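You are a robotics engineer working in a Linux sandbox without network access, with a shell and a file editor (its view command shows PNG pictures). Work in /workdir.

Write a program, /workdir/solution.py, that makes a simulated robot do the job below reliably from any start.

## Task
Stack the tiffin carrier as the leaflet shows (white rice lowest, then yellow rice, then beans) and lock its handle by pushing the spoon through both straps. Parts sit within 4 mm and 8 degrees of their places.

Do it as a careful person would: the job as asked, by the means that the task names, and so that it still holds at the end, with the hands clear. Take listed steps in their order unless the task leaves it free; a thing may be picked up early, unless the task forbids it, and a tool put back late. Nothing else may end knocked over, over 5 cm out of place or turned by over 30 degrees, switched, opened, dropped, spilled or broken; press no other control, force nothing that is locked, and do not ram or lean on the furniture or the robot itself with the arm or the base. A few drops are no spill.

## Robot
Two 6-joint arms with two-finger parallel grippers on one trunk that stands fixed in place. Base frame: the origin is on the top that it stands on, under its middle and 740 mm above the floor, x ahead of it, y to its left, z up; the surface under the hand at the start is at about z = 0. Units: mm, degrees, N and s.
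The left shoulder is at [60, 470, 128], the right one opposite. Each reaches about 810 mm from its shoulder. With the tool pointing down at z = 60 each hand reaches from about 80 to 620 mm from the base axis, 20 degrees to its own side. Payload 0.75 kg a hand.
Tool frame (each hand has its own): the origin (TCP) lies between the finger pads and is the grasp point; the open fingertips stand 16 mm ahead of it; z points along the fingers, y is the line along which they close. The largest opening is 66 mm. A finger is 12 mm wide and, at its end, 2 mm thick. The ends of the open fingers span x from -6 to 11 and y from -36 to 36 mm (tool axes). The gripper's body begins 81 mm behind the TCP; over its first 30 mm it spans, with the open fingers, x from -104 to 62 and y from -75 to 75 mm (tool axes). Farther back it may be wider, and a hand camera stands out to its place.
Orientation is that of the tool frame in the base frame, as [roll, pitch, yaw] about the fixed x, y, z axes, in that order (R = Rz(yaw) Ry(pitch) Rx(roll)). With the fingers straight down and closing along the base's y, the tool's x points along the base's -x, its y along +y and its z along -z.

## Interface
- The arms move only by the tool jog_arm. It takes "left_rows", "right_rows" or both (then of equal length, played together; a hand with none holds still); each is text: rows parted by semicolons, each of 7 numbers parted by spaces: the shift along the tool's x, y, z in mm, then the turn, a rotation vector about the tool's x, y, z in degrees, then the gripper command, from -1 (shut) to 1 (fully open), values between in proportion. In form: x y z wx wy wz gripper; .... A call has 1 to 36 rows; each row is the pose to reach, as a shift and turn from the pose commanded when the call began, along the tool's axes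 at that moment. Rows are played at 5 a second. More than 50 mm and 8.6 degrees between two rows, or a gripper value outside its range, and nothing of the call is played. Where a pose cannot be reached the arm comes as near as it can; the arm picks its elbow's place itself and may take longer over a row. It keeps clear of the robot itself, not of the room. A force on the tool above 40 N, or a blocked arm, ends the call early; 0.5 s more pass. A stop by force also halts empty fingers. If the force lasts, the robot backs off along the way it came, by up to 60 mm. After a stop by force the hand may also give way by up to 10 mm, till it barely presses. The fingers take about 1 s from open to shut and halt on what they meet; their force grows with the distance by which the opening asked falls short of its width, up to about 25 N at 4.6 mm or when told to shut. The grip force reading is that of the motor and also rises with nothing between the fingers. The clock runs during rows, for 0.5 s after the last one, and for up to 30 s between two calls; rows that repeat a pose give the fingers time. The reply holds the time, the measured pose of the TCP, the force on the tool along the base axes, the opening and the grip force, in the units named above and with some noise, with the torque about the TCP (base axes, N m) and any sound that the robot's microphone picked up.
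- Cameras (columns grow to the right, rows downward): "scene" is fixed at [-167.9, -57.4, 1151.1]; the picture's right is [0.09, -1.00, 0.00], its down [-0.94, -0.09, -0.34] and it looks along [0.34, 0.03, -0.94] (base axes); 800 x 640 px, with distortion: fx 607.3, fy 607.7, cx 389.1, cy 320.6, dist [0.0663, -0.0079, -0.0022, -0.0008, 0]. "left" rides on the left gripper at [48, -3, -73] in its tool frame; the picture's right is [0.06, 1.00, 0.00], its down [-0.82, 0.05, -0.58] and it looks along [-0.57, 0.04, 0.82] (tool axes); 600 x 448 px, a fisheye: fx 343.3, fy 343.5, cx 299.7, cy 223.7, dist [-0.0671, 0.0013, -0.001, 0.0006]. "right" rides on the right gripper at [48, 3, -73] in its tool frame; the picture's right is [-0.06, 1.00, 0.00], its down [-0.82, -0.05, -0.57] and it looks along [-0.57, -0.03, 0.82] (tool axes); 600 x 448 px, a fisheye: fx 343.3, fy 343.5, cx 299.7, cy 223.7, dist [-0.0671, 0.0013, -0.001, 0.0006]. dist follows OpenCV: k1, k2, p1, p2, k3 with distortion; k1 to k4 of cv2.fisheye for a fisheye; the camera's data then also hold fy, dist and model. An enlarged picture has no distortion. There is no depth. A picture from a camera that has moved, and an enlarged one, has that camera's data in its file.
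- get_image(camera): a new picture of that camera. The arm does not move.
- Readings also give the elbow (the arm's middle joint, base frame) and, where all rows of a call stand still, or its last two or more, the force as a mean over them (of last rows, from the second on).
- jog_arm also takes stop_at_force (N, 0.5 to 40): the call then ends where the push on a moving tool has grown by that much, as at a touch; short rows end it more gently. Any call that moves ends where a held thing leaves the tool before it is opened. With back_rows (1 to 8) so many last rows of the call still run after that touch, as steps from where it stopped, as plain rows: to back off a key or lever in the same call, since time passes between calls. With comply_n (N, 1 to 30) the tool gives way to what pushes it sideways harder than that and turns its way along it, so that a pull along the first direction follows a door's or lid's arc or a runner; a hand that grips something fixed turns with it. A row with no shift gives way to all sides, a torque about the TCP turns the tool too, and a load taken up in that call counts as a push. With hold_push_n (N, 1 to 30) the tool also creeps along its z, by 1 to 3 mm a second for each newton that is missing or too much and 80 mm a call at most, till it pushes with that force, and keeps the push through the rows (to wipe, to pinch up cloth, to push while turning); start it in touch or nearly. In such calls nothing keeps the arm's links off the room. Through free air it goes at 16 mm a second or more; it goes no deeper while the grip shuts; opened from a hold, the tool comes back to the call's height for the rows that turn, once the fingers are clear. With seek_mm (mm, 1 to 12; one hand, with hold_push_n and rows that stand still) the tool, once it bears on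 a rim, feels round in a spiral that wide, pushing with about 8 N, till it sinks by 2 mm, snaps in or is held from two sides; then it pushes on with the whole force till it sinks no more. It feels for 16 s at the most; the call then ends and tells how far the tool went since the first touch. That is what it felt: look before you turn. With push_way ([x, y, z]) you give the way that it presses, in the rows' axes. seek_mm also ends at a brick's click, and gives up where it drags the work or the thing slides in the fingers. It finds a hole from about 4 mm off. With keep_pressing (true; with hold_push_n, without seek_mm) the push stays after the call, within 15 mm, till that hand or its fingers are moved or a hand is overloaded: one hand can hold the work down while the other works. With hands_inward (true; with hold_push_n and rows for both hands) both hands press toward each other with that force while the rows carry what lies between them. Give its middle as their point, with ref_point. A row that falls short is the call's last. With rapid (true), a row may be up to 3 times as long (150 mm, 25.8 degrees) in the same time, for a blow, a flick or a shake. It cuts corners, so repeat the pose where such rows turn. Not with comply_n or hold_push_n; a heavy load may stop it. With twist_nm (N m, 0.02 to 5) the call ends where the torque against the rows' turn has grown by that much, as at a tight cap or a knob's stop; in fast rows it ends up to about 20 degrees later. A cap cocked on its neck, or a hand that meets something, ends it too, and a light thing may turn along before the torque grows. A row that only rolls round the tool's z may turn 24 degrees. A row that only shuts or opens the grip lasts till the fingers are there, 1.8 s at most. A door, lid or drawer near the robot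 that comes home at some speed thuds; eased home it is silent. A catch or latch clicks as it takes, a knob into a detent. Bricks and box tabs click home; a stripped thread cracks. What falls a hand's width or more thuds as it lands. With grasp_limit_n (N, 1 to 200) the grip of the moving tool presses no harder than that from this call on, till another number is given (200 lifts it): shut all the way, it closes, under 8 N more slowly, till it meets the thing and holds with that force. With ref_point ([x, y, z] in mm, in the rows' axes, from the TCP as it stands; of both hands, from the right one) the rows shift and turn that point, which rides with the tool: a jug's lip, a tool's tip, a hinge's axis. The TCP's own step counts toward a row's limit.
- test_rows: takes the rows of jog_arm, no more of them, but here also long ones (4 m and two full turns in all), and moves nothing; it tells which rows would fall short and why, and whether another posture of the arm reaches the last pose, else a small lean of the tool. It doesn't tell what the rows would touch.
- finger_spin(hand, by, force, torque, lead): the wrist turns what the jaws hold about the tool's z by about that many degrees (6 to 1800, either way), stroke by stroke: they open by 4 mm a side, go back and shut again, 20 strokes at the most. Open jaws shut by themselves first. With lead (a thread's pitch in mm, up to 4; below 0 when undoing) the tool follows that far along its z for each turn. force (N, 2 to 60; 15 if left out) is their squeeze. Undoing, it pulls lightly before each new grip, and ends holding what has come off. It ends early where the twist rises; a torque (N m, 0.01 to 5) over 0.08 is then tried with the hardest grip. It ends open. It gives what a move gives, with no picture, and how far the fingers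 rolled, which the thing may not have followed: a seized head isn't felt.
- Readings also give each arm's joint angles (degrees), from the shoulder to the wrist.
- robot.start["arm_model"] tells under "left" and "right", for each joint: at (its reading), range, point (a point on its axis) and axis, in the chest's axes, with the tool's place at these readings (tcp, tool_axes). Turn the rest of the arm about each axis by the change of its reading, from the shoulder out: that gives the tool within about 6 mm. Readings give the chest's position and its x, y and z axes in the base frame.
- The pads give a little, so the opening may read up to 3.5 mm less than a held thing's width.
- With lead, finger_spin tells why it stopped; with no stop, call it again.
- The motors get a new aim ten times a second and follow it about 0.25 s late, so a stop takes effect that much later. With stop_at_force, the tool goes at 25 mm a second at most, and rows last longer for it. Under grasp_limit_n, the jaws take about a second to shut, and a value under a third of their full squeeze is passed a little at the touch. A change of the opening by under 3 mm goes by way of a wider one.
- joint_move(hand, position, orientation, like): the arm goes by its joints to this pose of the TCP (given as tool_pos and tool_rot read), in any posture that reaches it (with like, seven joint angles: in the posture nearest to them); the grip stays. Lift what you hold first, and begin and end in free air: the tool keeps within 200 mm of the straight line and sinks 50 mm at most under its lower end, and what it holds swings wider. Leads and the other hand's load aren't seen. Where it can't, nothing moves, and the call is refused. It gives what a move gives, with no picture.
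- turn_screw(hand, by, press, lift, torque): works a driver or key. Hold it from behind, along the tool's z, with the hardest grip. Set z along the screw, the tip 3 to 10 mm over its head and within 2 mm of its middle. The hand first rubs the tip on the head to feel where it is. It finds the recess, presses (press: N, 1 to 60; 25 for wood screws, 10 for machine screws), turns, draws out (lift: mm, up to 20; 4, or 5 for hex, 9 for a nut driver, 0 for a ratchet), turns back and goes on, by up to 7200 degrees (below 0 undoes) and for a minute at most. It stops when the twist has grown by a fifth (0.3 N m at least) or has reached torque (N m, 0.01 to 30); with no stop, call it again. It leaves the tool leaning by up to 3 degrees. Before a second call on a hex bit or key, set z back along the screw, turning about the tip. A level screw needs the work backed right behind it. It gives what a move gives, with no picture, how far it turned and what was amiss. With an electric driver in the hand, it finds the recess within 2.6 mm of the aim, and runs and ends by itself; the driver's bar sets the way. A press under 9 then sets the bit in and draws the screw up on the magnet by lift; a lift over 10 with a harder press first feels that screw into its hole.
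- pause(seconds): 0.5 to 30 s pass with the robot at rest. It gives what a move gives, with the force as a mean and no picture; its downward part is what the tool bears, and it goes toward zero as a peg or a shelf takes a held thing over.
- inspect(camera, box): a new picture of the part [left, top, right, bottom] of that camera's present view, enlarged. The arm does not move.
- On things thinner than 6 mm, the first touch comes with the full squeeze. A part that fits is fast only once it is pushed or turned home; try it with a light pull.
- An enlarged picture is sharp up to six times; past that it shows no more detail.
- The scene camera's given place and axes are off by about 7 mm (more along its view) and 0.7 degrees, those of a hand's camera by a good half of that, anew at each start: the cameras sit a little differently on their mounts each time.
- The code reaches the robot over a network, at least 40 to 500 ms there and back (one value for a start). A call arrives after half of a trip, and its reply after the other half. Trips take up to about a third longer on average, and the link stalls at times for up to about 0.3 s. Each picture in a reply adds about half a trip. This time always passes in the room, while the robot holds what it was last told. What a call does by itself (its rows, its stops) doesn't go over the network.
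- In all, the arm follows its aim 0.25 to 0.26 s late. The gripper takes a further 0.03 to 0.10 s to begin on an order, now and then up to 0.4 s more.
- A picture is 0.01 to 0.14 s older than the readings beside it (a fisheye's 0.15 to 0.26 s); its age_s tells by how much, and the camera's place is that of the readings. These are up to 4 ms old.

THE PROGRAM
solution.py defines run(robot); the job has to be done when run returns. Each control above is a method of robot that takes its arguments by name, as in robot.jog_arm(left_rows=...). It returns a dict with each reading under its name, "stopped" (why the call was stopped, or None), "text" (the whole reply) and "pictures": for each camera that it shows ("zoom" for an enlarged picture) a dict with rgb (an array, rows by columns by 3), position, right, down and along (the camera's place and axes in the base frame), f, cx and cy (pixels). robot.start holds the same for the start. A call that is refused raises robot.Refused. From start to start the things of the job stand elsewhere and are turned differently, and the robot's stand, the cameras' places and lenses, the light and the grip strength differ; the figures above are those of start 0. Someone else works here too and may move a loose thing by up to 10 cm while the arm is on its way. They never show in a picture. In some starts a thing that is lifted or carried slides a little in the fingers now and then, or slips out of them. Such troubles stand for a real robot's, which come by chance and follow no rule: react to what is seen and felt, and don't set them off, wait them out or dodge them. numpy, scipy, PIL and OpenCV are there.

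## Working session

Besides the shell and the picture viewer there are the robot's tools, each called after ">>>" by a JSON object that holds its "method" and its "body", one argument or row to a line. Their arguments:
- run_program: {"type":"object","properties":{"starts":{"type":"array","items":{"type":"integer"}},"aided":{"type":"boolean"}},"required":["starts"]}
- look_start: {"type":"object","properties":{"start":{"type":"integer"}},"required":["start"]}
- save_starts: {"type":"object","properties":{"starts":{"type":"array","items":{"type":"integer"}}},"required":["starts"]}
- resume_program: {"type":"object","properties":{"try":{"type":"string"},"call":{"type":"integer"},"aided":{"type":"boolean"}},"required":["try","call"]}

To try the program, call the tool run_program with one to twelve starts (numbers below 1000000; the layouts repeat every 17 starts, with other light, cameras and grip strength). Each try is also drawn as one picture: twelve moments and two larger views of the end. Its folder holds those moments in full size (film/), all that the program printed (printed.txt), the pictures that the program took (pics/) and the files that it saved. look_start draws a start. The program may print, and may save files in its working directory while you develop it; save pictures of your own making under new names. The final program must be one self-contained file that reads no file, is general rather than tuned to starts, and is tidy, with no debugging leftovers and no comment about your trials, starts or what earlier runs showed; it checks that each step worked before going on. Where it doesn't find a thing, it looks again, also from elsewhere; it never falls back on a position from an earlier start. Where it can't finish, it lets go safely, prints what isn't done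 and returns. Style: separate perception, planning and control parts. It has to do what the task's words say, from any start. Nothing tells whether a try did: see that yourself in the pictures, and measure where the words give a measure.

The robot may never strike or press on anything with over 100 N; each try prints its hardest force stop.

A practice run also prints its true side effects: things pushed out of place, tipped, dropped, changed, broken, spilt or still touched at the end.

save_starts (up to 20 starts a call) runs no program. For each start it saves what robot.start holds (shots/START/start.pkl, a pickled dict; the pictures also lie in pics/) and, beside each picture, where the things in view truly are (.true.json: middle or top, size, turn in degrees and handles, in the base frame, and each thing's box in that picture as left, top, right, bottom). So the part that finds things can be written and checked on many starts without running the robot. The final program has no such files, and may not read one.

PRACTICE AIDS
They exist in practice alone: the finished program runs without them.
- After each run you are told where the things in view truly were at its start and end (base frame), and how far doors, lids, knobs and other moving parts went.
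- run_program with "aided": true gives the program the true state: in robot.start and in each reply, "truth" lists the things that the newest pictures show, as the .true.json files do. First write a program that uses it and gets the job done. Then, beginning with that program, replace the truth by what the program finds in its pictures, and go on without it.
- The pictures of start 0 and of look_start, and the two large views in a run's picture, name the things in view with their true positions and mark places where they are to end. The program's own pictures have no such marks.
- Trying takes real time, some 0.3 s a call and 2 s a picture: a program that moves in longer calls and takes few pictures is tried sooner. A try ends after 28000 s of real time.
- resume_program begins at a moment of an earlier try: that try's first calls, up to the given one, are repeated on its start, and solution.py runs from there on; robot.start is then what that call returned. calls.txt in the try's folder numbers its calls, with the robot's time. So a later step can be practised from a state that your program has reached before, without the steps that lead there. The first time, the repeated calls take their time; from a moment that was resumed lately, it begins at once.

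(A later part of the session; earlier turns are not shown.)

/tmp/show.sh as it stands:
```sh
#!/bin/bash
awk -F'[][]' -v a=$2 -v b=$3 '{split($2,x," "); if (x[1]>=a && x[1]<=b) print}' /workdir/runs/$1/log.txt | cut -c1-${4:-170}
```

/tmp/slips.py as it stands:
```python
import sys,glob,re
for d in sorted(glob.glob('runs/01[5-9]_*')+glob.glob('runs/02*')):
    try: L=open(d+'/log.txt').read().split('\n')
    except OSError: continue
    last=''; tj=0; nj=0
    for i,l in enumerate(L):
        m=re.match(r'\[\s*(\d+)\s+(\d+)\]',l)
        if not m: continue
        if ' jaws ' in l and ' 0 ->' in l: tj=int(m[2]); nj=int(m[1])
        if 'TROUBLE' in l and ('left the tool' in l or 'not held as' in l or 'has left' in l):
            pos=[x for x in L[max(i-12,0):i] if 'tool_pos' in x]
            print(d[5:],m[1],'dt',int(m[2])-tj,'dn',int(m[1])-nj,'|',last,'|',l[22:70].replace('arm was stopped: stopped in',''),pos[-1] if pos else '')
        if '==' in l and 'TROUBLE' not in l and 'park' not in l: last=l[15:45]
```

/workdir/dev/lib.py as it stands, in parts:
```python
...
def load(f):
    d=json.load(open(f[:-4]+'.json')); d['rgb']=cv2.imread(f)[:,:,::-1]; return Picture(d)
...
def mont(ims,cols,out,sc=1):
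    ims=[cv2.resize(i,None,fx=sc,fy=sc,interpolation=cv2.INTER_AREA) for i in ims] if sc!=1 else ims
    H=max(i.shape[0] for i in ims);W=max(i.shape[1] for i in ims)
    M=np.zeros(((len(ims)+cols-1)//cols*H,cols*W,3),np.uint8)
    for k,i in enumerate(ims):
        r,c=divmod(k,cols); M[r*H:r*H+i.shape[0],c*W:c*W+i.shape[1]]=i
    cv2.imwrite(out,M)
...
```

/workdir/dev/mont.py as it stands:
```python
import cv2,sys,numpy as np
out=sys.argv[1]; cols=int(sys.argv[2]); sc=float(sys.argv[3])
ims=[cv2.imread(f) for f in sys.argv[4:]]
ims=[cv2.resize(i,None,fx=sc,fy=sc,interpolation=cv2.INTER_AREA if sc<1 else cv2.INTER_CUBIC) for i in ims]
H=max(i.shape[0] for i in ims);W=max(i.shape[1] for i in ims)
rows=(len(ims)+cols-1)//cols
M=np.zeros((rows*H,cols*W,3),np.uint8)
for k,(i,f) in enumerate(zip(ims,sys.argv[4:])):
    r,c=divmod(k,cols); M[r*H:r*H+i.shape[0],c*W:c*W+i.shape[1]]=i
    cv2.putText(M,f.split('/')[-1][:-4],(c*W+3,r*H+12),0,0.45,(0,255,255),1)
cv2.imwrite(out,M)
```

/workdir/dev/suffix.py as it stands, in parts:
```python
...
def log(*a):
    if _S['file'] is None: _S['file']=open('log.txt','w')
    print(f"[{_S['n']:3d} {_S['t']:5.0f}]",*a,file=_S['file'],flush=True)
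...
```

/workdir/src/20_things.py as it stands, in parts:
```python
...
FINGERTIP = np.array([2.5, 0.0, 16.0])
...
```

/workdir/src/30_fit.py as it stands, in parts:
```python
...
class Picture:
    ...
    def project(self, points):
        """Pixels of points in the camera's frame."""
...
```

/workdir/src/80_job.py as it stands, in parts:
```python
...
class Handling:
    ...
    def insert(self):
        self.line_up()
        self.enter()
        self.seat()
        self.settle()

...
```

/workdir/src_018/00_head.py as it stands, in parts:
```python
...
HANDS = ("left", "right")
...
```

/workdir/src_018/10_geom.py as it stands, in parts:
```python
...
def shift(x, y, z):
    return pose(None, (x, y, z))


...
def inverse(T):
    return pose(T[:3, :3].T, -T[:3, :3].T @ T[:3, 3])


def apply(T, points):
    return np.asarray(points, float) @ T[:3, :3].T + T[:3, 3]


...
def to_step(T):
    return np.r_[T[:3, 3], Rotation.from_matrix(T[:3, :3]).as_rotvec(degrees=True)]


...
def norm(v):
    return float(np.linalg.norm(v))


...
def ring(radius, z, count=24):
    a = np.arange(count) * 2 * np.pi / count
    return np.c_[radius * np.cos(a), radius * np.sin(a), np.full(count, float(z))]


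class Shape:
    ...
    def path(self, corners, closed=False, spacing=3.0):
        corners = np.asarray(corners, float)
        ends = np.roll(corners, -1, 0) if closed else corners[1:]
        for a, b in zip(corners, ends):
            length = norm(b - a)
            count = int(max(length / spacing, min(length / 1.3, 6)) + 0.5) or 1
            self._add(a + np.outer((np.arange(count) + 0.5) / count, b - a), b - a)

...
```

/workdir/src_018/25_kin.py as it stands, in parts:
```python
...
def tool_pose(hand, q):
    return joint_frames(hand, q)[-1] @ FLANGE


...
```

```bash
cd /workdir && python3 dev/mont.py /tmp/m.png 3 0.8 runs/019_start68/ov_045.jpg runs/019_start68/ov_048.jpg runs/019_start68/ov_059.jpg runs/019_start68/ov_066.jpg runs/019_start68/ov_058.jpg runs/019_start68/ov_085.jpg; /tmp/show.sh 019_start68 57 66 150 | grep -v move; cat shots/0/pics/000_scene.true.json 2>/dev/null | head -c 2500
```

```text
[ 57   121]    fit l frame       q0.67 n649 d[-0.  -0.1 -0.1 -0.  -0.  -0.1] sd[1.6 1.  1.6 0.2 0.3 0.4]
[ 57   121]    wide l frame       q0.67 n649 d[-0.  -0.1 -0.1 -0.  -0.  -0.2]
[ 57   121] == steer white rice
[ 58   121]    fit l frame       q0.65 n257 d[-0.  -0.   0.   0.   0.  -0.1] sd[0.4 0.4 0.4 0.2 0.2 0.3]
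[ 58   121]    wide l frame       q0.65 n257 d[-0.1 -0.1  0.  -0.   0.  -0.2]
[ 58   121]    fit l white rice  q0.68 n366 d[ 2.4 -1.9 -8.7 -2.1 -0.8 -0.6] sd[5.9 4.7 5.2 1.1 1.  1.3]
[ 59   121]    fit r white rice  q0.29 n245 d[ 0.3 -0.5 -0.2  0.1  0.2  0.1] sd[0.5 0.3 0.4 0.3 0.4 0.2]
[ 59   121]    wide r white rice  q0.70 n240 d[ 0.4 -1.8 -8.6 -1.9 -0.3 -0.8]
[ 59   121]    fit r frame       q0.68 n100 d[-0.9  6.9 -1.5  1.1  0.7  0.2] sd[2.2 1.9 1.1 0.4 0.5 0.6]
[ 59   121]   WATCH white rice est c[ -1.6  -1.7 215.3] rpy[-3.  -0.6 -1.4] z186.3 true c[  1.4  -0.  221. ] yaw-1 tilt3 F[227.2 -57. ][229.0, -57.0]t
[ 61   125]    fit l frame       q0.69 n256 d[-0.  -0.1 -0.  -0.  -0.  -0. ] sd[1.3 0.8 1.  0.2 0.2 0.3]
[ 61   125]    fit l white rice  q0.68 n349 d[-0.8 -0.9  6.4  0.6 -0.   0.3] sd[1.6 1.5 2.2 0.6 0.7 0.7]
[ 61   125]   WATCH white rice est c[ -0.2   0.  228.9] rpy[-0.3  0.2  0.5] z199.9 true c[ -0.7  -0.7 229. ] yaw1 tilt0 F[227.5 -56.8][229.0, -57.0]t0
[ 63   126]    fit l frame       q0.69 n265 d[ 0.1 -0.1 -0.2 -0.  -0.  -0. ] sd[1.5 0.9 1.2 0.2 0.2 0.3]
[ 63   126]    fit l white rice  q0.69 n354 d[ 0.1 -0.3  0.3  0.1 -0.1  0.1] sd[1.2 1.2 1.5 0.4 0.5 0.6]
[ 63   126]   WATCH white rice est c[  0.2  -0.1 223.8] rpy[-0.2  0.2  0.6] z194.8 true c[ -0.7  -0.7 223. ] yaw1 tilt0 F[227.5 -56.8][229.0, -57.0]t0
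[ 64   130] == steer white rice
[ 65   130]    fit l frame       q0.69 n310 d[ 0.6  0.1  0.  -0.2 -0.   0.1] sd[1.5 1.  1.2 0.2 0.2 0.3]
[ 65   130]    fit l white rice  q0.24 n399 d[-1.6 -0.7 -3.9 -0.7  0.1  0. ] sd[2.5 2.2 2.7 0.5 0.6 0.7]
[ 65   130]    wide l white rice  q0.69 n398 d[  0.4  -9.6 -10.6  -9.8  -0.4   0.5]
[ 66   130]    fit r white rice  q0.65 n222 d[ 0.4 -0.9 -4.1 -0.9 -0.  -0.4] sd[2.1 1.1 2.1 0.5 0.5 0.7]
[ 66   130]    wide r white rice  q0.65 n222 d[ 0.2 -1.2 -3.9 -1.2  0.2 -0.4]
[ 66   130]    fit r frame       q0.72 n 90 d[ 1.9 -0.   0.3 -0.   0.   0.2] sd[1.6 1.5 1.1 0.3 0.3 0.5]
[ 66   130]   WATCH white rice est c[ -1.4   4.1 168.6] rpy[-9.9 -0.6  0.1] z140.0 true c[  1.3  -4.3 168. ] yaw0 tilt10 F[227.4 -56.7][228.0, -57.0]t
{"time_s": 0.0, "things": [{"name": "tiffin carrier frame", "centre": [229.0, -57.0, 92.0], "size": [116.0, 116.0, 185.0], "yaw": -44.0, "tilt": 0, "foot_top_z": [0.0, 185.0], "box": [366, 270, 426, 355]}, {"name": "deep tiffin tier", "centre": [328.0, -232.0, 29.0], "size": [124.0, 104.0, 58.0], "yaw": -95.0, "tilt": 0, "foot_top_z": [0.0, 58.0], "box": [456, 254, 522, 312]}, {"name": "medium tiffin tier", "centre": [278.0, 173.0, 25.0], "size": [124.0, 104.0, 50.0], "yaw": 11.0, "tilt": 0, "foot_top_z": [0.0, 50.0], "box": [253, 256, 310, 317]}, {"name": "shallow tiffin tier", "centre": [408.0, -34.0, 21.0], "size": [124.0, 104.0, 42.0], "yaw": 143.0, "tilt": 0, "foot_top_z": [0.0, 42.0], "box": [366, 213, 418, 267]}, {"name": "tiffin lid", "centre": [309.0, -496.0, 12.0], "size": [106.0, 106.0, 24.0], "yaw": 117.0, "tilt": 0, "foot_top_z": [0.0, 24.0], "box": [590, 284, 644, 334]}, {"name": "carrier handle", "centre": [445.0, 255.0, 29.0], "size": [132.0, 34.0, 58.0], "yaw": 108.0, "tilt": 0, "foot_top_z": [0.0, 58.0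], "box": [224, 197, 290, 229]}, {"name": "locking spoon", "centre": [193.0, -303.0, 23.0], "size": [199.0, 29.0, 7.0], "yaw": -116.0, "tilt": 0, "foot_top_z": [19.0, 26.0], "box": [475, 325, 569, 382]}, {"name": "spoon block", "centre": [190.0, -310.0, 12.0], "size": [110.0, 50.0, 24.0], "yaw": -116.0, "tilt": 0, "foot_top_z": [0.0, 24.0], "box": [491, 330, 554, 382]}, {"name": "leaflet", "centre": [595.0, -393.0, 133.0], "size": [420.0, 193.0, 265.0], "yaw": -91.0, "tilt": 0, "foot_top_z": [0.0, 265.0], "box": [465, 56, 733, 223]}]}
```

View /tmp/m.png

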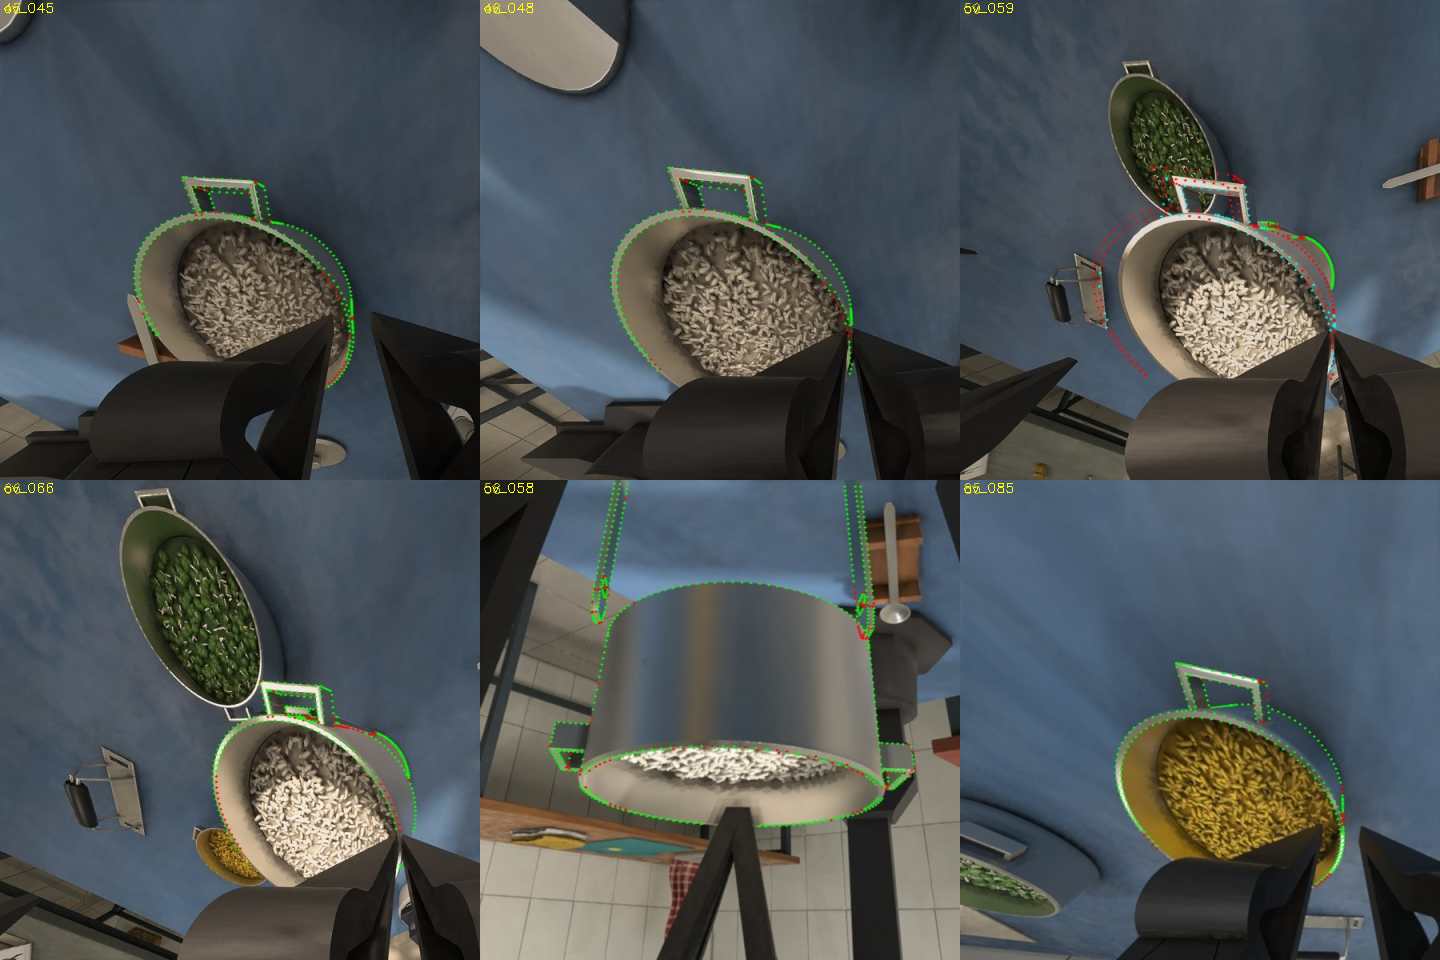

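```bash
cd /workdir && cat dev/lib.py | head -60; ls runs/019_start68/pics | head -5; ls runs/019_start72/ | grep -v ov_ | head; grep "close_on" runs/019_start72/log.txt
```

```text
import glob, json, pickle, os, sys
_src=''.join(open(f).read() for f in sorted(glob.glob('/workdir/src/*.py')))
exec(compile(_src,'solution_all','exec'),globals())
def load(f):
    d=json.load(open(f[:-4]+'.json')); d['rgb']=cv2.imread(f)[:,:,::-1]; return Picture(d)
def overlay(pic,fits,scale=1):
    im=cv2.resize(pic.rgb[:,:,::-1],None,fx=scale,fy=scale,interpolation=cv2.INTER_CUBIC).copy()
    for shape,T,bl in fits:
        s=EdgeSearch(pic,shape,T,bl,np.eye(6)*1e-4)
        if not s.count: continue
        for p,w in zip(s.pixels,s.support(np.zeros(6))):
            c=tuple(int(v) for v in ((p+0.5)*scale-0.5)*16)
            cv2.circle(im,c,18,(0,255,0) if w>0.35 else (0,0,255),-1,cv2.LINE_AA,4)
    return im
def mont(ims,cols,out,sc=1):
    ims=[cv2.resize(i,None,fx=sc,fy=sc,interpolation=cv2.INTER_AREA) for i in ims] if sc!=1 else ims
    H=max(i.shape[0] for i in ims);W=max(i.shape[1] for i in ims)
    M=np.zeros(((len(ims)+cols-1)//cols*H,cols*W,3),np.uint8)
    for k,i in enumerate(ims):
        r,c=divmod(k,cols); M[r*H:r*H+i.shape[0],c*W:c*W+i.shape[1]]=i
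    cv2.imwrite(out,M)
np.set_printoptions(precision=2,suppress=True,linewidth=180)
000_left.json
000_left.png
000_right.json
000_right.png
000_scene.json
calls.txt
film
film.png
log.pkl
log.txt
pics
printed.txt
solution.py
[ 44    93] == close_on white rice
[ 98   201] == close_on yellow rice
[143   283] == close_on beans
[182   355] == close_on lid
[225   430] == close_on handle
[265   505] == close_on spoon
[315   587] == close_on spoon
```

```bash
cd /workdir && cat > /tmp/food.py <<'E'
import sys; sys.path.insert(0,'/workdir/dev')
from lib import *
fits,_=pickle.load(open('/workdir/runs/019_start72/log.pkl','rb'))
ims=[]
for name,h,n0 in (('white rice',58,42),('yellow rice',50,96),('beans',42,141)):
    c=[f for f in fits if f['name']==name and n0-2<=f['n']<=n0+5 and f['q']>0.5]
    for f in (c[0],c[-2]):
        g=glob.glob(f"/workdir/runs/019_start72/pics/{f['n']:03d}_*.png")
        pic=load(g[0]); im=cv2.resize(pic.rgb[:,:,::-1],None,fx=1.5,fy=1.5).copy()
        for d,col in ((0,(255,255,255)),(12,(0,255,0)),(18,(0,255,255)),(24,(0,0,255)),(30,(255,0,255))):
            for p in pic.project(apply(f['T'],ring(50.3,h-d,60)))*1.5: cv2.circle(im,tuple(int(v) for v in p),1,col,-1)
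        m=pic.project(apply(f['T'],(0,0,h-15)))*1.5; x,y=int(np.clip(m[0]-240,0,im.shape[1]-480)),int(np.clip(m[1]-240,0,im.shape[0]-480))
        ims.append(im[y:y+480,x:x+480])
mont(ims[::2]+ims[1::2],3,'/tmp/m.png')
E
python3 /tmp/food.py
```

```text
Traceback (most recent call last):
  File "/tmp/food.py", line 9, in <module>
    pic=load(g[0]); im=cv2.resize(pic.rgb[:,:,::-1],None,fx=1.5,fy=1.5).copy()
             ~^^^
IndexError: list index out of range
```

View /tmp/m.png

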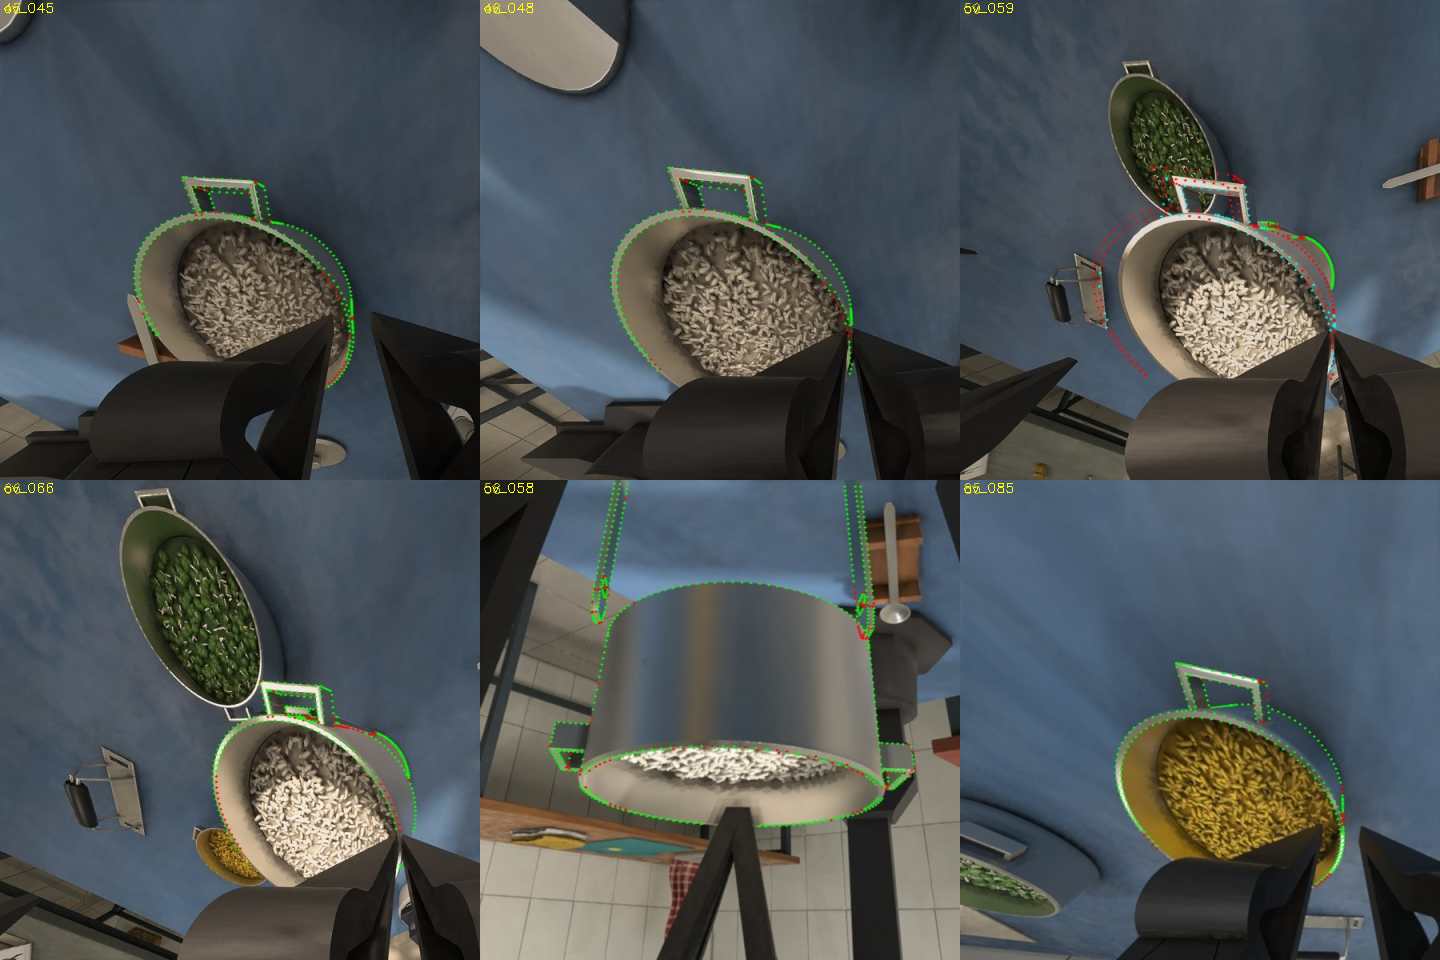

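```bash
cd /workdir && ls runs/019_start72/pics | sed -n 7,40p | tr '\n' ' '; ls runs/019_start72/pics | wc -l; head -50 runs/019_start72/calls.txt | cut -c1-90 | tail -14; du -sh runs; df -h /workdir | tail -1
```

```text
003_zoom.json 003_zoom.png 004_zoom.json 004_zoom.png 008_left.json 008_left.png 009_zoom.json 009_zoom.png 011_zoom.json 011_zoom.png 012_zoom.json 012_zoom.png 015_left.json 015_left.png 016_zoom.json 016_zoom.png 017_zoom.json 017_zoom.png 020_left.json 020_left.png 021_zoom.json 021_zoom.png 022_zoom.json 022_zoom.png 024_zoom.json 024_zoom.png 027_left.json 027_left.png 028_zoom.json 028_zoom.png 031_left.json 031_left.png 035_right.json 035_right.png 376
37 75.7 s inspect
38 78.5 s jog_arm
39 78.9 s get_image
40 86.8 s jog_arm
41 90.2 s jog_arm
42 90.5 s inspect
43 93.0 s jog_arm
44 93.4 s inspect
45 95.7 s jog_arm
46 96.0 s inspect
47 98.5 s jog_arm
48 101.3 s jog_arm
49 101.7 s inspect
50 107.7 s jog_arm
6.2G	runs
/dev/vda        252G  8.4G   73G  11% /
```

```bash
cd /workdir && ls runs/019_start72/pics | grep png | sed -n 16,40p | tr '\n' ' '; grep -n "fit . white" runs/019_start72/log.txt | head -8 | cut -c1-60
```

```text
024_zoom.png 027_left.png 028_zoom.png 031_left.png 035_right.png 036_zoom.png 039_right.png 040_zoom.png 042_right.png 043_zoom.png 046_right.png 047_zoom.png 049_right.png 053_zoom.png 056_zoom.png 058_zoom.png 062_zoom.png 065_zoom.png 066_zoom.png 072_zoom.png 073_zoom.png 074_zoom.png 076_zoom.png 078_zoom.png 081_zoom.png 36:[ 37    75]    fit r white rice  q0.70 n411 d[ 0.2  1.1  
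47:[ 42    90]    fit r white rice  q0.72 n246 d[ 0.9  2.   
49:[ 44    93]    fit r white rice  q0.66 n268 d[ 0.1  0.8 -
53:[ 46    96]    fit r white rice  q0.62 n269 d[ 0.4  0.4 -
57:[ 49   101]    fit r white rice  q0.60 n238 d[-3.3  1.5  
65:[ 52   108]    fit r white rice  q0.63 n237 d[-0.3  0.4  
75:[ 57   123]    fit l white rice  q0.69 n314 d[ 0.6 -3.3  
76:[ 58   123]    fit r white rice  q0.68 n237 d[-0.   0.1 -
```

```bash
cd /workdir && cat > /tmp/food.py <<'E'
import sys; sys.path.insert(0,'/workdir/dev')
from lib import *
R='/workdir/runs/019_start72'
fits,_=pickle.load(open(R+'/log.pkl','rb'))
calls=[l.split() for l in open(R+'/calls.txt')]
ins=[int(c[0]) for c in calls if c[-1]=='inspect']
z=sorted(glob.glob(R+'/pics/*_zoom.png')); print(len(ins),len(z))
ims=[]
for name,h,n0 in (('white rice',58,42),('yellow rice',50,96),('beans',42,141)):
    c=[f for f in fits if f['name']==name and n0-2<=f['n']<=n0+5 and f['q']>0.5]
    for f in (c[0],c[-2]):
        pic=load(z[ins.index(f['n'])]); im=cv2.resize(pic.rgb[:,:,::-1],None,fx=1.5,fy=1.5).copy()
        for d,col in ((0,(255,255,255)),(12,(0,255,0)),(18,(0,255,255)),(24,(0,0,255)),(30,(255,0,255))):
            for p in pic.project(apply(f['T'],ring(50.3,h-d,60)))*1.5: cv2.circle(im,tuple(int(v) for v in p),1,col,-1)
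        m=pic.project(apply(f['T'],(0,0,h-15)))*1.5; x,y=int(np.clip(m[0]-240,0,im.shape[1]-480)),int(np.clip(m[1]-240,0,im.shape[0]-480))
        ims.append(im[y:y+480,x:x+480])
mont(ims[::2]+ims[1::2],3,'/tmp/m2.png')
E
python3 /tmp/food.py
```

```text
174 174
```

View /tmp/m2.png

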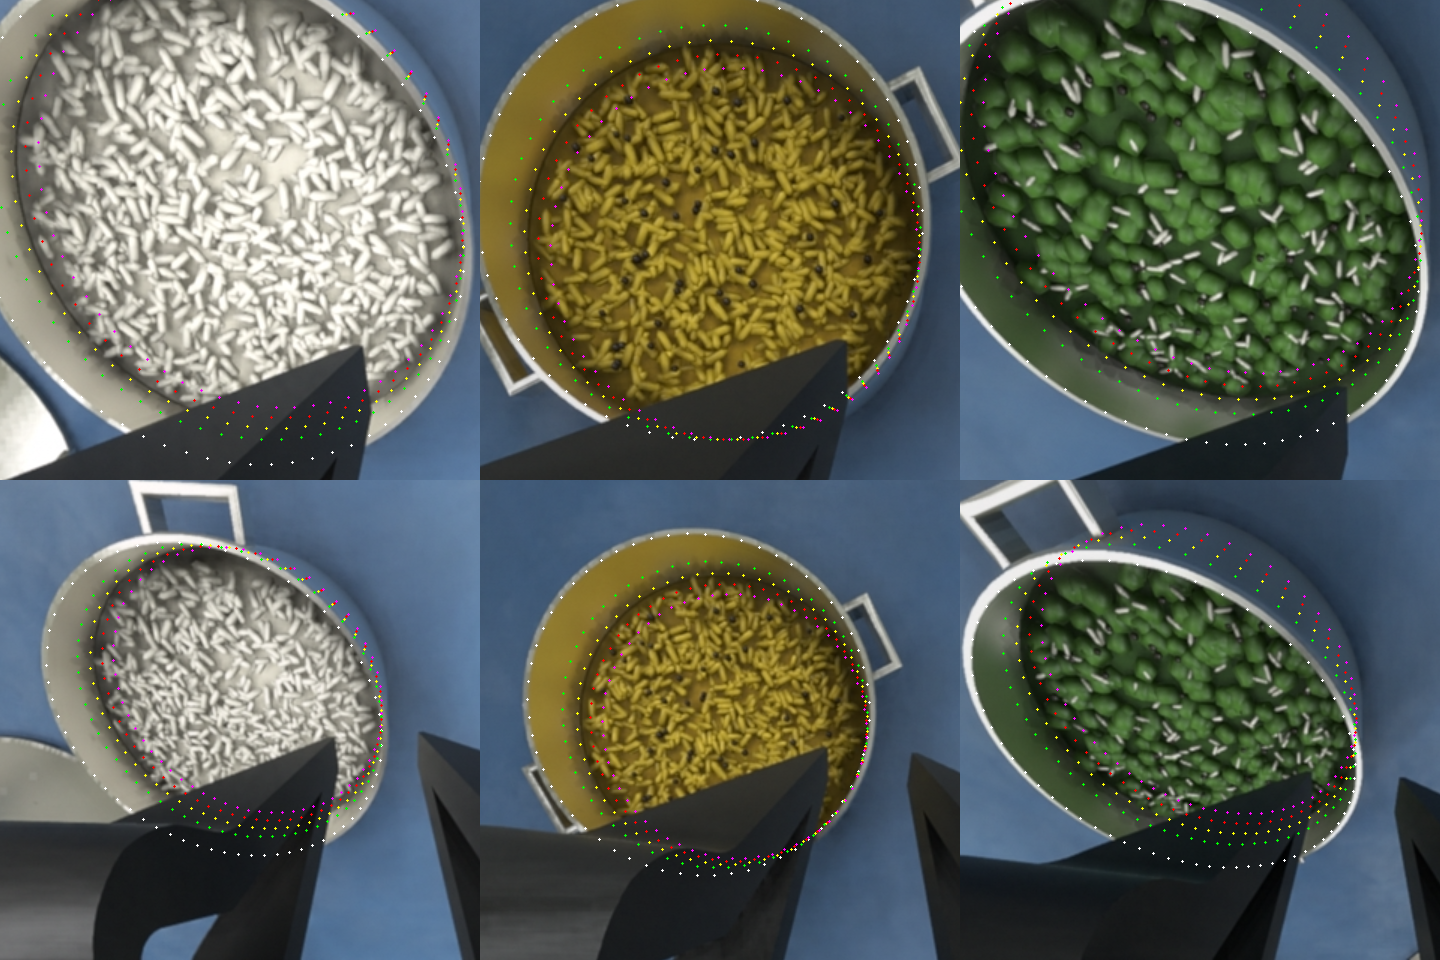

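```bash
cd /workdir && cat > /tmp/slide.py <<'E'
import sys; sys.path.insert(0,'/workdir/dev')
from lib import *
np.set_printoptions(precision=1)
for d in sorted(glob.glob('/workdir/runs/01[6-9]_*')+glob.glob('/workdir/runs/02*')):
    if len(sys.argv)>1 and not os.path.basename(d).startswith(sys.argv[1]): continue
    try: fits,_=pickle.load(open(d+'/log.pkl','rb'))
    except Exception: continue
    prev=None; out=[]
    for f in fits:
        held=[(n,h) for n,h in f['holder'].items() if h in HANDS]
        if not held: prev=None; continue
        n,h=held[0]
        G=inverse(f['poses'][n])@tool_pose(h,f['joints'][h])
        if prev is not None and prev[0]==n:
            cnt=prev[2]+1
            s=to_step(inverse(G@shift(*FINGERTIP))@prev[1]@shift(*FINGERTIP))
            if (norm(s[:3])>2.2 or norm(s[3:])>4.5): out.append(f"{n[:5]}@{f['n']}/{cnt}:{s[0]:.0f},{s[2]:.1f} r{s[3]:.0f},{s[4]:.0f},{s[5]:.0f}")
        else: cnt=0
        prev=(n,G,cnt)
    if out: print(d[-11:],' | '.join(out))
E
python3 /tmp/slide.py | cut -c1-330
```

```text
/016_start1 white@47/7:-1,5.9 r-2,-1,1 | yello@95/10:-2,2.4 r1,-1,-4 | beans@137/1:0,0.7 r0,0,-1 | spoon@352/75:1,2.6 r1,0,-0 | spoon@355/81:-3,1.0 r0,0,-0
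016_start11 white@37/1:-1,-0.2 r2,-0,-3 | white@63/28:-3,1.1 r0,0,-3
016_start12 beans@130/1:0,0.5 r1,0,1
016_start13 white@82/1:-1,-1.7 r3,-0,-5 | yello@156/1:0,-0.4 r4,1,-6 | beans@209/1:0,-1.2 r0,-0,-2
016_start14 white@66/24:-0,1.8 r-5,-0,-0
/016_start3 white@63/1:-1,1.2 r2,0,-3 | lid@220/19:2,3.5 r-0,0,0
/016_start4 white@72/1:-0,-0.3 r-0,-0,2
/016_start9 white@68/7:-1,6.5 r-2,0,2
017_start15 beans@157/10:-3,1.5 r-1,-1,5 | lid@222/10:0,2.9 r0,0,-0
017_start16 white@53/1:-0,1.1 r0,-0,-2 | white@71/1:0,0.1 r-2,-1,6 | spoon@320/1:2,0.8 r-0,19,-1 | spoon@453/1:0,0.7 r0,-0,-1
017_start20 white@90/1:6,-3.5 r0,-0,1 | white@96/7:2,5.0 r-1,-1,1 | yello@145/1:3,-0.9 r1,-0,-1 | beans@191/1:3,-0.9 r0,-0,0 | beans@198/10:1,4.5 r-1,0,1 | handl@296/10:1,2.7 r0,-1,0
017_start22 white@71/1:-0,0.4 r-0,0,1 | lid@234/39:-1,-0.1 r-1,-5,0
017_start26 white@53/1:-0,0.2 r-0,0,-2 | white@64/13:-1,2.6 r1,0,-1 | yello@140/19:2,2.6 r-0,-0,-4 | beans@203/10:1,6.0 r-2,0,-1
017_start27 spoon@337/87:-2,2.4 r1,0,-0
017_start28 yello@114/19:-3,1.3 r-0,0,4
017_start30 white@88/1:3,-2.0 r1,-0,-1 | yello@161/1:0,-0.5 r3,3,-4 | beans@225/1:2,-2.5 r-1,-0,0 | handl@341/1:1,2.2 r6,1,-3
017_start31 spoon@365/75:0,-0.0 r0,5,0
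017_start48 white@86/6:-6,-1.0 r-1,1,-1 | white@86/7:6,-0.0 r0,-1,1 | white@145/18:2,0.8 r-1,5,1 | beans@230/1:-0,-0.0 r0,0,-2
018_start16 white@69/1:5,-1.9 r-2,-2,2 | white@81/12:-2,1.0 r2,1,4
018_start31 spoon@323/1:1,0.8 r0,-0,-0
018_start38 lid@224/1:-0,-0.1 r0,0,0
018_start39 white@85/1:0,0.7 r0,0,-2 | beans@203/10:-0,2.5 r-1,0,1 | beans@208/19:-0,3.6 r-1,0,0 | handl@315/10:1,3.4 r-1,1,0 | spoon@400/3:-0,-2.1 r-1,2,1
018_start42 white@58/7:-2,3.7 r-1,0,2 | yello@109/10:-1,2.4 r0,-0,-2 | beans@145/1:1,0.5 r1,0,-2 | handl@259/10:0,2.3 r1,0,-0 | spoon@327/75:2,2.6 r0,0,-0
018_start44 yello@126/1:-1,-0.2 r1,-0,-1
018_start47 white@82/1:5,-2.8 r1,-2,-2 | white@90/6:-3,2.3 r-3,2,-4 | white@90/7:-2,0.7 r-0,-0,-1 | yello@156/1:-4,-2.0 r-0,0,0 | yello@162/10:3,0.7 r0,1,-1 | yello@179/39:-2,2.1 r-5,-1,-1 | yello@179/40:-2,2.4 r-0,-0,-0 | beans@210/1:2,2.3 r1,0,2 | beans@226/1:1,-0.0 r-3,0,-4 | spoon@405/1:2,0.9 r0,-0,0
018_start48 white@86/6:-6,-1.2 r-2,1,-1 | white@86/7:5,-0.1 r0,-1,1 | white@100/22:-1,1.5 r3,-7,0 | white@120/46:1,-1.0 r0,7,-0 | white@172/1:-0,0.7 r1,0,-1 | white@187/12:3,0.3 r0,-0,3 | white@187/13:-2,-0.4 r0,-0,-2 | spoon@561/1:0,0.5 r-1,-0,-0
018_start51 beans@170/24:1,-0.2 r-7,-0,2 | beans@170/25:5,-0.7 r-0,1,5 | beans@173/30:0,-1.9 r7,-2,-0 | beans@173/31:0,2.4 r1,0,0 | handl@305/10:2,2.5 r0,-0,-0
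018_start52 yello@114/1:-1,0.9 r0,0,-1
019_start70 spoon@327/1:-0,-1.0 r0,0,1
019_start71 yello@129/1:-4,0.7 r-1,1,-1 | yello@160/7:2,0.7 r0,6,3
019_start74 spoon@396/1:0,0.1 r-0,-0,-0
019_start76 white@89/7:-1,5.3 r2,0,-1 | handl@325/1:1,-1.5 r3,-1,-1
```

```bash
cd /workdir && python3 /tmp/slips.py | cut -c1-150; for s in 68 69 70 71 72 73 74 75 76 77 78 79; do echo "-- $s: $(grep -A12 'FAULT (.drop' runs/019_start$s/log.txt | grep 'FAULT\|in_place' | cut -c1-60 | tr '\n' ' ')"; done
```

```text
015_start14 246 dt 4 dn 2 | close_on handle |  the left  row 10 (le right_tool_pos: [290.6, -470.7, 308.9]
015_start14 264 dt 4 dn 2 | close_on handle |  the left  row 10 (le right_tool_pos: [290.7, -470.4, 309.1]
016_start1 176 dt 4 dn 2 | close_on lid |  the right  row 10 (r right_tool_pos: [322.3, -213.0, 73.2]
016_start13 42 dt 7 dn 4 | set_down white rice |  the right  row 11 (r right_tool_pos: [214.8, -113.4, 168.5]
016_start14 70 dt 46 dn 28 | steer white rice |  the left  row 6 (lef right_tool_pos: [285.4, -127.5, 268.8]
016_start14 91 dt 17 dn 7 | post_watcher yellow rice |  the left  row 17 (le right_tool_pos: [314.2, -59.1, 231.4]
016_start14 385 dt 145 dn 70 | set_down spoon |  the spoon is not held as it should be 
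016_start7 89 dt 3 dn 1 | close_on yellow rice |  the yellow rice is not held as it should be 
016_start9 41 dt 16 dn 7 | post_watcher white rice |  the right  row 18 (r right_tool_pos: [243.9, -163.2, 330.8]
017_start16 327 dt 21 dn 11 | set_down spoon |  the right  row 1 (ri right_tool_pos: [284.2, -239.1, 174.5]
017_start20 71 dt 4 dn 2 | withdraw white rice |  the left  row 10 (le right_tool_pos: [288.9, -465.7, 309.8]
017_start20 273 dt 4 dn 2 | withdraw handle |  the left  row 8 (lef right_tool_pos: [290.3, -468.7, 314.9]
017_start28 215 dt 15 dn 8 | post_watcher lid |  the left  row 10 (le right_tool_pos: [377.7, 48.6, 244.6]
017_start30 69 dt 2 dn 2 | withdraw white rice |  the white rice is not held as it should be 
017_start48 543 dt 71 dn 67 | advance spoon -47.0 |  the left  row 1 (lef right_tool_pos: [291.1, -123.0, 258.1]
018_start16 350 dt 3 dn 2 | advance spoon -86.5 |  the right  row 4 (ri right_tool_pos: [370.4, -107.3, 183.0]
018_start16 378 dt 14 dn 6 | withdraw spoon |  the spoon is not held as it should be 
018_start51 200 dt 2 dn 1 | withdraw lid |  the lid is not held as it should be 
018_start51 263 dt 4 dn 2 | withdraw handle |  the left  row 10 (le right_tool_pos: [295.5, -470.0, 309.0]
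018_start51 280 dt 4 dn 2 | withdraw handle |  the left  row 10 (le right_tool_pos: [295.0, -470.2, 308.8]
019_start68 70 dt 51 dn 24 | steer white rice |  the right  row 5 (ri right_tool_pos: [189.5, -95.3, 228.3]
019_start73 94 dt 54 dn 26 | post_watcher white rice |  the left  row 7 (lef right_tool_pos: [181.5, -60.2, 238.5]
019_start73 283 dt 15 dn 7 | post_watcher handle |  the left  row 9 (lef right_tool_pos: [207.0, -30.4, 262.4]
019_start75 119 dt 39 dn 14 | set_down yellow rice |  the left  row 7 (lef right_tool_pos: [424.5, -97.5, 225.2]
019_start76 135 dt 3 dn 1 | close_on yellow rice |  the yellow rice is not held as it should be 
019_start79 176 dt 3 dn 1 | close_on beans |  the beans is not held as it should be 
019_start79 265 dt 17 dn 8 | post_watcher lid |  the left  row 11 (le right_tool_pos: [376.6, 49.8, 241.5]
019_start79 389 dt 34 dn 11 | post_watcher spoon |  the left  row 6 (lef right_tool_pos: [374.3, 54.2, 240.9]
019_start79 437 dt 48 dn 31 | advance spoon -47.0 |  the left  row 8 (lef right_tool_pos: [375.4, 53.2, 239.1]
-- 68: 
-- 69: [391   752] == FAULT ('drop', 'spoon', -5) 
-- 70: [370   735] == FAULT ('drop', 'spoon', -40) 
-- 71: [135   249] == FAULT ('drop', 'yellow rice', 210) [346   606] == FAULT ('drop', 'spoon', 65) 
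-- 72: 
-- 73: 
-- 74: 
-- 75: [209   377] == FAULT ('drop', 'beans', 170) [359   651] == FAULT ('drop', 'spoon', 52) 
-- 76: [409   767] == FAULT ('drop', 'spoon', -60) 
-- 77: [ 57    99] == FAULT ('drop', 'white rice', 210) 
-- 78: [338   584] == FAULT ('drop', 'spoon', 25) 
-- 79: [341   693] == FAULT ('drop', 'handle', 210) 
```

```bash
cd /workdir && f(){ echo "--- $1"; /tmp/show.sh 019_start$1 $2 $3 200 | grep "==\|WATCH" | grep -v "park\|steer\|post_watcher\|leaflet\|offsets" | cut -c1-${5:-150} | head -$4; }; f 79 378 400 12; f 79 428 470 16; f 71 346 420 26; f 77 380 480 0; grep -n "FAULT" runs/019_start77/log.txt | cut -c1-100
```

```text
--- 79
[380   801] == insert spoon
[380   801] == line_up spoon
[389   833] == TROUBLE the left arm was stopped: stopped in row 6 (left hand): the held thing left the tool; the commanded pose is now the measured on
[389   833] == recover spoon
[389   833] == release spoon 24.0
[392   838] == search  spoon
[398   856] == identify spoon [160. -20.]  spoon: n257 0.85
[398   856] == plan spoon left cost 4.3 tilt 20 at [40.8  0.  -4.3] last True [315.  184.8 171.7]
[398   856] == pick spoon
--- 79
[429   916]   WATCH spoon est c[-161.     0.3  169.4] rpy[-0.2  0.   0.1] z172.4 tip[61.5 -0.4  0.4] true c[-161.3   -0.7  168. ] yaw0 tilt1 F[327.2 1
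[432   919]   WATCH spoon est c[-147.7   -1.2  168.4] rpy[-0.3 -0.1 -0.2] z171.4 tip[48.2  1.5 -0.7] true c[-148.2   -1.7  167. ] yaw0 tilt1 F[327.2 1
[432   919] == advance spoon -47.0
[435   923]   WATCH spoon est c[-118.8    0.7  170.4] rpy[ 0.3  0.  -0. ] z173.4 tip[19.3 -0.6  1.4] true c[-119.1   -0.2  170. ] yaw0 tilt2 F[327.2 1
[437   927] == TROUBLE the left arm was stopped: stopped in row 8 (left hand): the held thing left the tool; the commanded pose is now the measured on
[437   927] == recover spoon
[437   927] == release spoon 24.0
[441   932] == identify None [233.3 165.8]  spoon: n140 0.51 0.25 0.17 0.14
[442   932] == identify None [233.3 165.8]  spoon: n218 0.52 0.48 0.47 0.41
[442   932] == search  spoon
[450   958] == identify None [225. 230.]  spoon: n207 0.47
--- 71
[346   606]   WATCH spoon est c[-161.8   -1.1  173.3] rpy[ 0.4 -0.2 -0.1] z176.3 tip[62.3  1.2  4. ] true c[-163.    -0.6  172. ] yaw0 tilt1 F[407.9 -
[346   606] == FAULT ('drop', 'spoon', 65)
[346   606] == release spoon 24.0
[348   610] == TROUBLE injected
[348   610] == recover spoon
[350   612] == identify None [251.1 -53.3]  spoon: n190 0.25 0.24 0.22 0.19
[351   612] == identify None [251.1 -53.3]  spoon: n261 0.27 0.25 0.24 0.24
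[351   612] == search  spoon
[356   630] == identify spoon [240. -55.]  spoon: n263 0.88
[357   630] == plan spoon right cost 4.4 tilt 28 at [40.4  0.  -4.1] last True [395.3 -16.6 171.9]
[357   630] == pick spoon
[363   651] == close_on spoon
[368   658] == insert spoon
[368   658] == line_up spoon
[376   669]   WATCH spoon est c[-179.8    0.8  169.2] rpy[ 1.5 -0.6  0.1] z172.2 tip[80.3 -1.1 -0.7] true c[-180.2    0.6  168. ] yaw0 tilt0 F[407.9 -
[376   669] == pierce spoon 57.5
[376   669] == mount_ledge spoon
[379   671]   WATCH spoon est c[-173.     1.4  172.8] rpy[0.5 0.  0.3] z175.8 tip[73.5 -2.   3.8] true c[-173.9    1.1  172. ] yaw0 tilt1 F[407.9 -13.
[382   673]   WATCH spoon est c[-171.7    0.6  172.3] rpy[ 0.5  0.1 -0.1] z175.3 tip[72.2 -0.4  3.4] true c[-172.     0.6  171. ] yaw0 tilt2 F[407.9 -
[385   676]   WATCH spoon est c[-164.4   -0.6  171.3] rpy[ 0.5 -0.1 -0.4] z174.3 tip[64.9  1.3  2. ] true c[-165.2   -1.1  170. ] yaw0 tilt2 F[407.9 -
[387   676]   WATCH spoon est c[-164.2   -0.6  171.2] rpy[ 0.7 -0.2 -0.4] z174.2 tip[64.7  1.1  2. ] true c[-164.9   -0.1  170. ] yaw0 tilt2 F[407.9 -
[390   678]   WATCH spoon est c[-161.3    0.7  170.9] rpy[ 0.3 -0.3 -0.1] z173.9 tip[61.8 -0.6  1.4] true c[-161.5    1.1  170. ] yaw0 tilt3 F[407.9 -
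[393   680]   WATCH spoon est c[-160.9    0.6  170.3] rpy[ 0.2 -0.5 -0.1] z173.3 tip[61.4 -0.3  0.5] true c[-160.6    0.9  169. ] yaw0 tilt3 F[407.9 -
[396   683]   WATCH spoon est c[-147.5   -1.3  168.8] rpy[ 0.2 -0.2  0.4] z171.8 tip[48.   0.6 -0.5] true c[-147.7   -1.3  168. ] yaw1 tilt3 F[407.9 -
[396   683] == advance spoon -47.0
[399   686]   WATCH spoon est c[-120.7   -0.6  167.8] rpy[ 0.2  0.1 -0.3] z170.8 tip[21.2  1.1 -1.1] true c[-120.8   -0.8  167. ] yaw0 tilt3 F[407.9 -
--- 77
71:[ 57    99] == FAULT ('drop', 'white rice', 210)
658:[307   578] == FAULT ('fall', 'spoon', 100) [ 289.5 -262.5  169.5]
```

```bash
cd /workdir && f(){ echo "--- $1"; /tmp/show.sh 019_start$1 $2 $3 200 | grep "==\|WATCH" | grep -v "park\|steer\|post_watcher\|leaflet\|offsets" | cut -c1-${5:-150} | head -$4; }; f 71 399 900 60 165 | cut -c1-12,15-; cat runs/019_start71/printed.txt | head -20 | cut -c1-200
```

```text
--- 71
[399   686] WATCH spoon est c[-120.7   -0.6  167.8] rpy[ 0.2  0.1 -0.3] z170.8 tip[21.2  1.1 -1.1] true c[-120.8   -0.8  167. ] yaw0 tilt3 F[407.9 -13.5][408.0, -1
[402   689] WATCH spoon est c[-92.6  -0.2 169.4] rpy[0.2 0.3 0.2] z172.4 tip[-6.9 -0.1  0.9] true c[-92.9  -0.5 169. ] yaw0 tilt3 F[407.9 -13.5][408.0, -10.0]t0
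[405   692] WATCH spoon est c[-64.2  -1.  168.3] rpy[ 0.1 -0.3  0.1] z171.3 tip[-35.3   0.9  -1.2] true c[-64.   -0.5 167. ] yaw0 tilt3 F[407.9 -13.4][408.0, -10.0
[408   694]  TROUBLE the spoon and the frame are not both to be seen
[408   694]  recover spoon
[408   694]  withdraw spoon
[419   709]  set_down spoon
[425   721]  release spoon 75.0
[428   727]  plan spoon left cost 3.1 tilt 8 at [41.5  0.  -4.5] last False [270.  100.    4.8]
[428   727]  pick spoon
[435   773]  close_on spoon
[440   780]  set_down spoon
[446   796]  release spoon 75.0
[449   802]  plan spoon left cost 3.0 tilt 8 at [41.5  0.  -4.5] last False [270.  100.    4.8]
[449   802]  pick spoon
[453   835]  close_on spoon
[462   844]  set_down spoon
[466   850]  release spoon 75.0
[469   856]  plan spoon left cost 3.0 tilt 8 at [41.5  0.  -4.5] last False [270.  100.    4.8]
[469   856]  pick spoon
[473   888]  close_on spoon
[478   894]  set_down spoon
[483   901]  release spoon 75.0
[486   907]  plan spoon left cost 3.0 tilt 8 at [41.5  0.  -4.5] last False [270.  100.    4.8]
[486   907]  pick spoon
[490   940]  close_on spoon
[495   946]  set_down spoon
[499   952]  release spoon 75.0
[502   958]  plan spoon left cost 3.0 tilt 8 at [41.5  0.  -4.5] last False [270.  100.    4.8]
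[502   958]  pick spoon
[506   991]  close_on spoon
[511   997]  set_down spoon
[515  1003]  release spoon 75.0
[518  1009]  plan spoon left cost 3.0 tilt 8 at [41.5  0.  -4.5] last False [270.  100.    4.8]
[518  1009]  pick spoon
[522  1042]  close_on spoon
[527  1049]  set_down spoon
[532  1056]  release spoon 75.0
[535  1062]  plan spoon left cost 3.0 tilt 8 at [41.5  0.  -4.5] last False [270.  100.    4.8]
[535  1062]  pick spoon
[539  1096]  close_on spoon
[544  1102]  set_down spoon
[548  1108]  release spoon 75.0
[551  1113]  plan spoon left cost 3.0 tilt 8 at [41.5  0.  -4.5] last False [270.  100.    4.8]
[551  1113]  pick spoon
[555  1144]  close_on spoon
[560  1150]  set_down spoon
[565  1157]  release spoon 75.0
[568  1163]  plan spoon left cost 3.0 tilt 8 at [41.5  0.  -4.5] last False [270.  100.    4.8]
[568  1163]  pick spoon
[572  1197]  close_on spoon
[577  1203]  set_down spoon
[581  1209]  release spoon 75.0
[584  1215]  plan spoon left cost 3.0 tilt 8 at [41.5  0.  -4.5] last False [270.  100.    4.8]
[584  1215]  pick spoon
[588  1246]  close_on spoon
[593  1253]  set_down spoon
[597  1259]  release spoon 75.0
[600  1265]  TROUBLE the spoon could not be brought into the carrier
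FAULT ('drop', 'yellow rice', 210)
Trouble with the yellow rice: injected
FAULT ('drop', 'spoon', 65)
Trouble with the spoon: injected
Trouble with the spoon: the spoon and the frame are not both to be seen
Giving up: the spoon could not be brought into the carrier
Not in the carrier: spoon
calls 601 sim 1270s real 2551s
```

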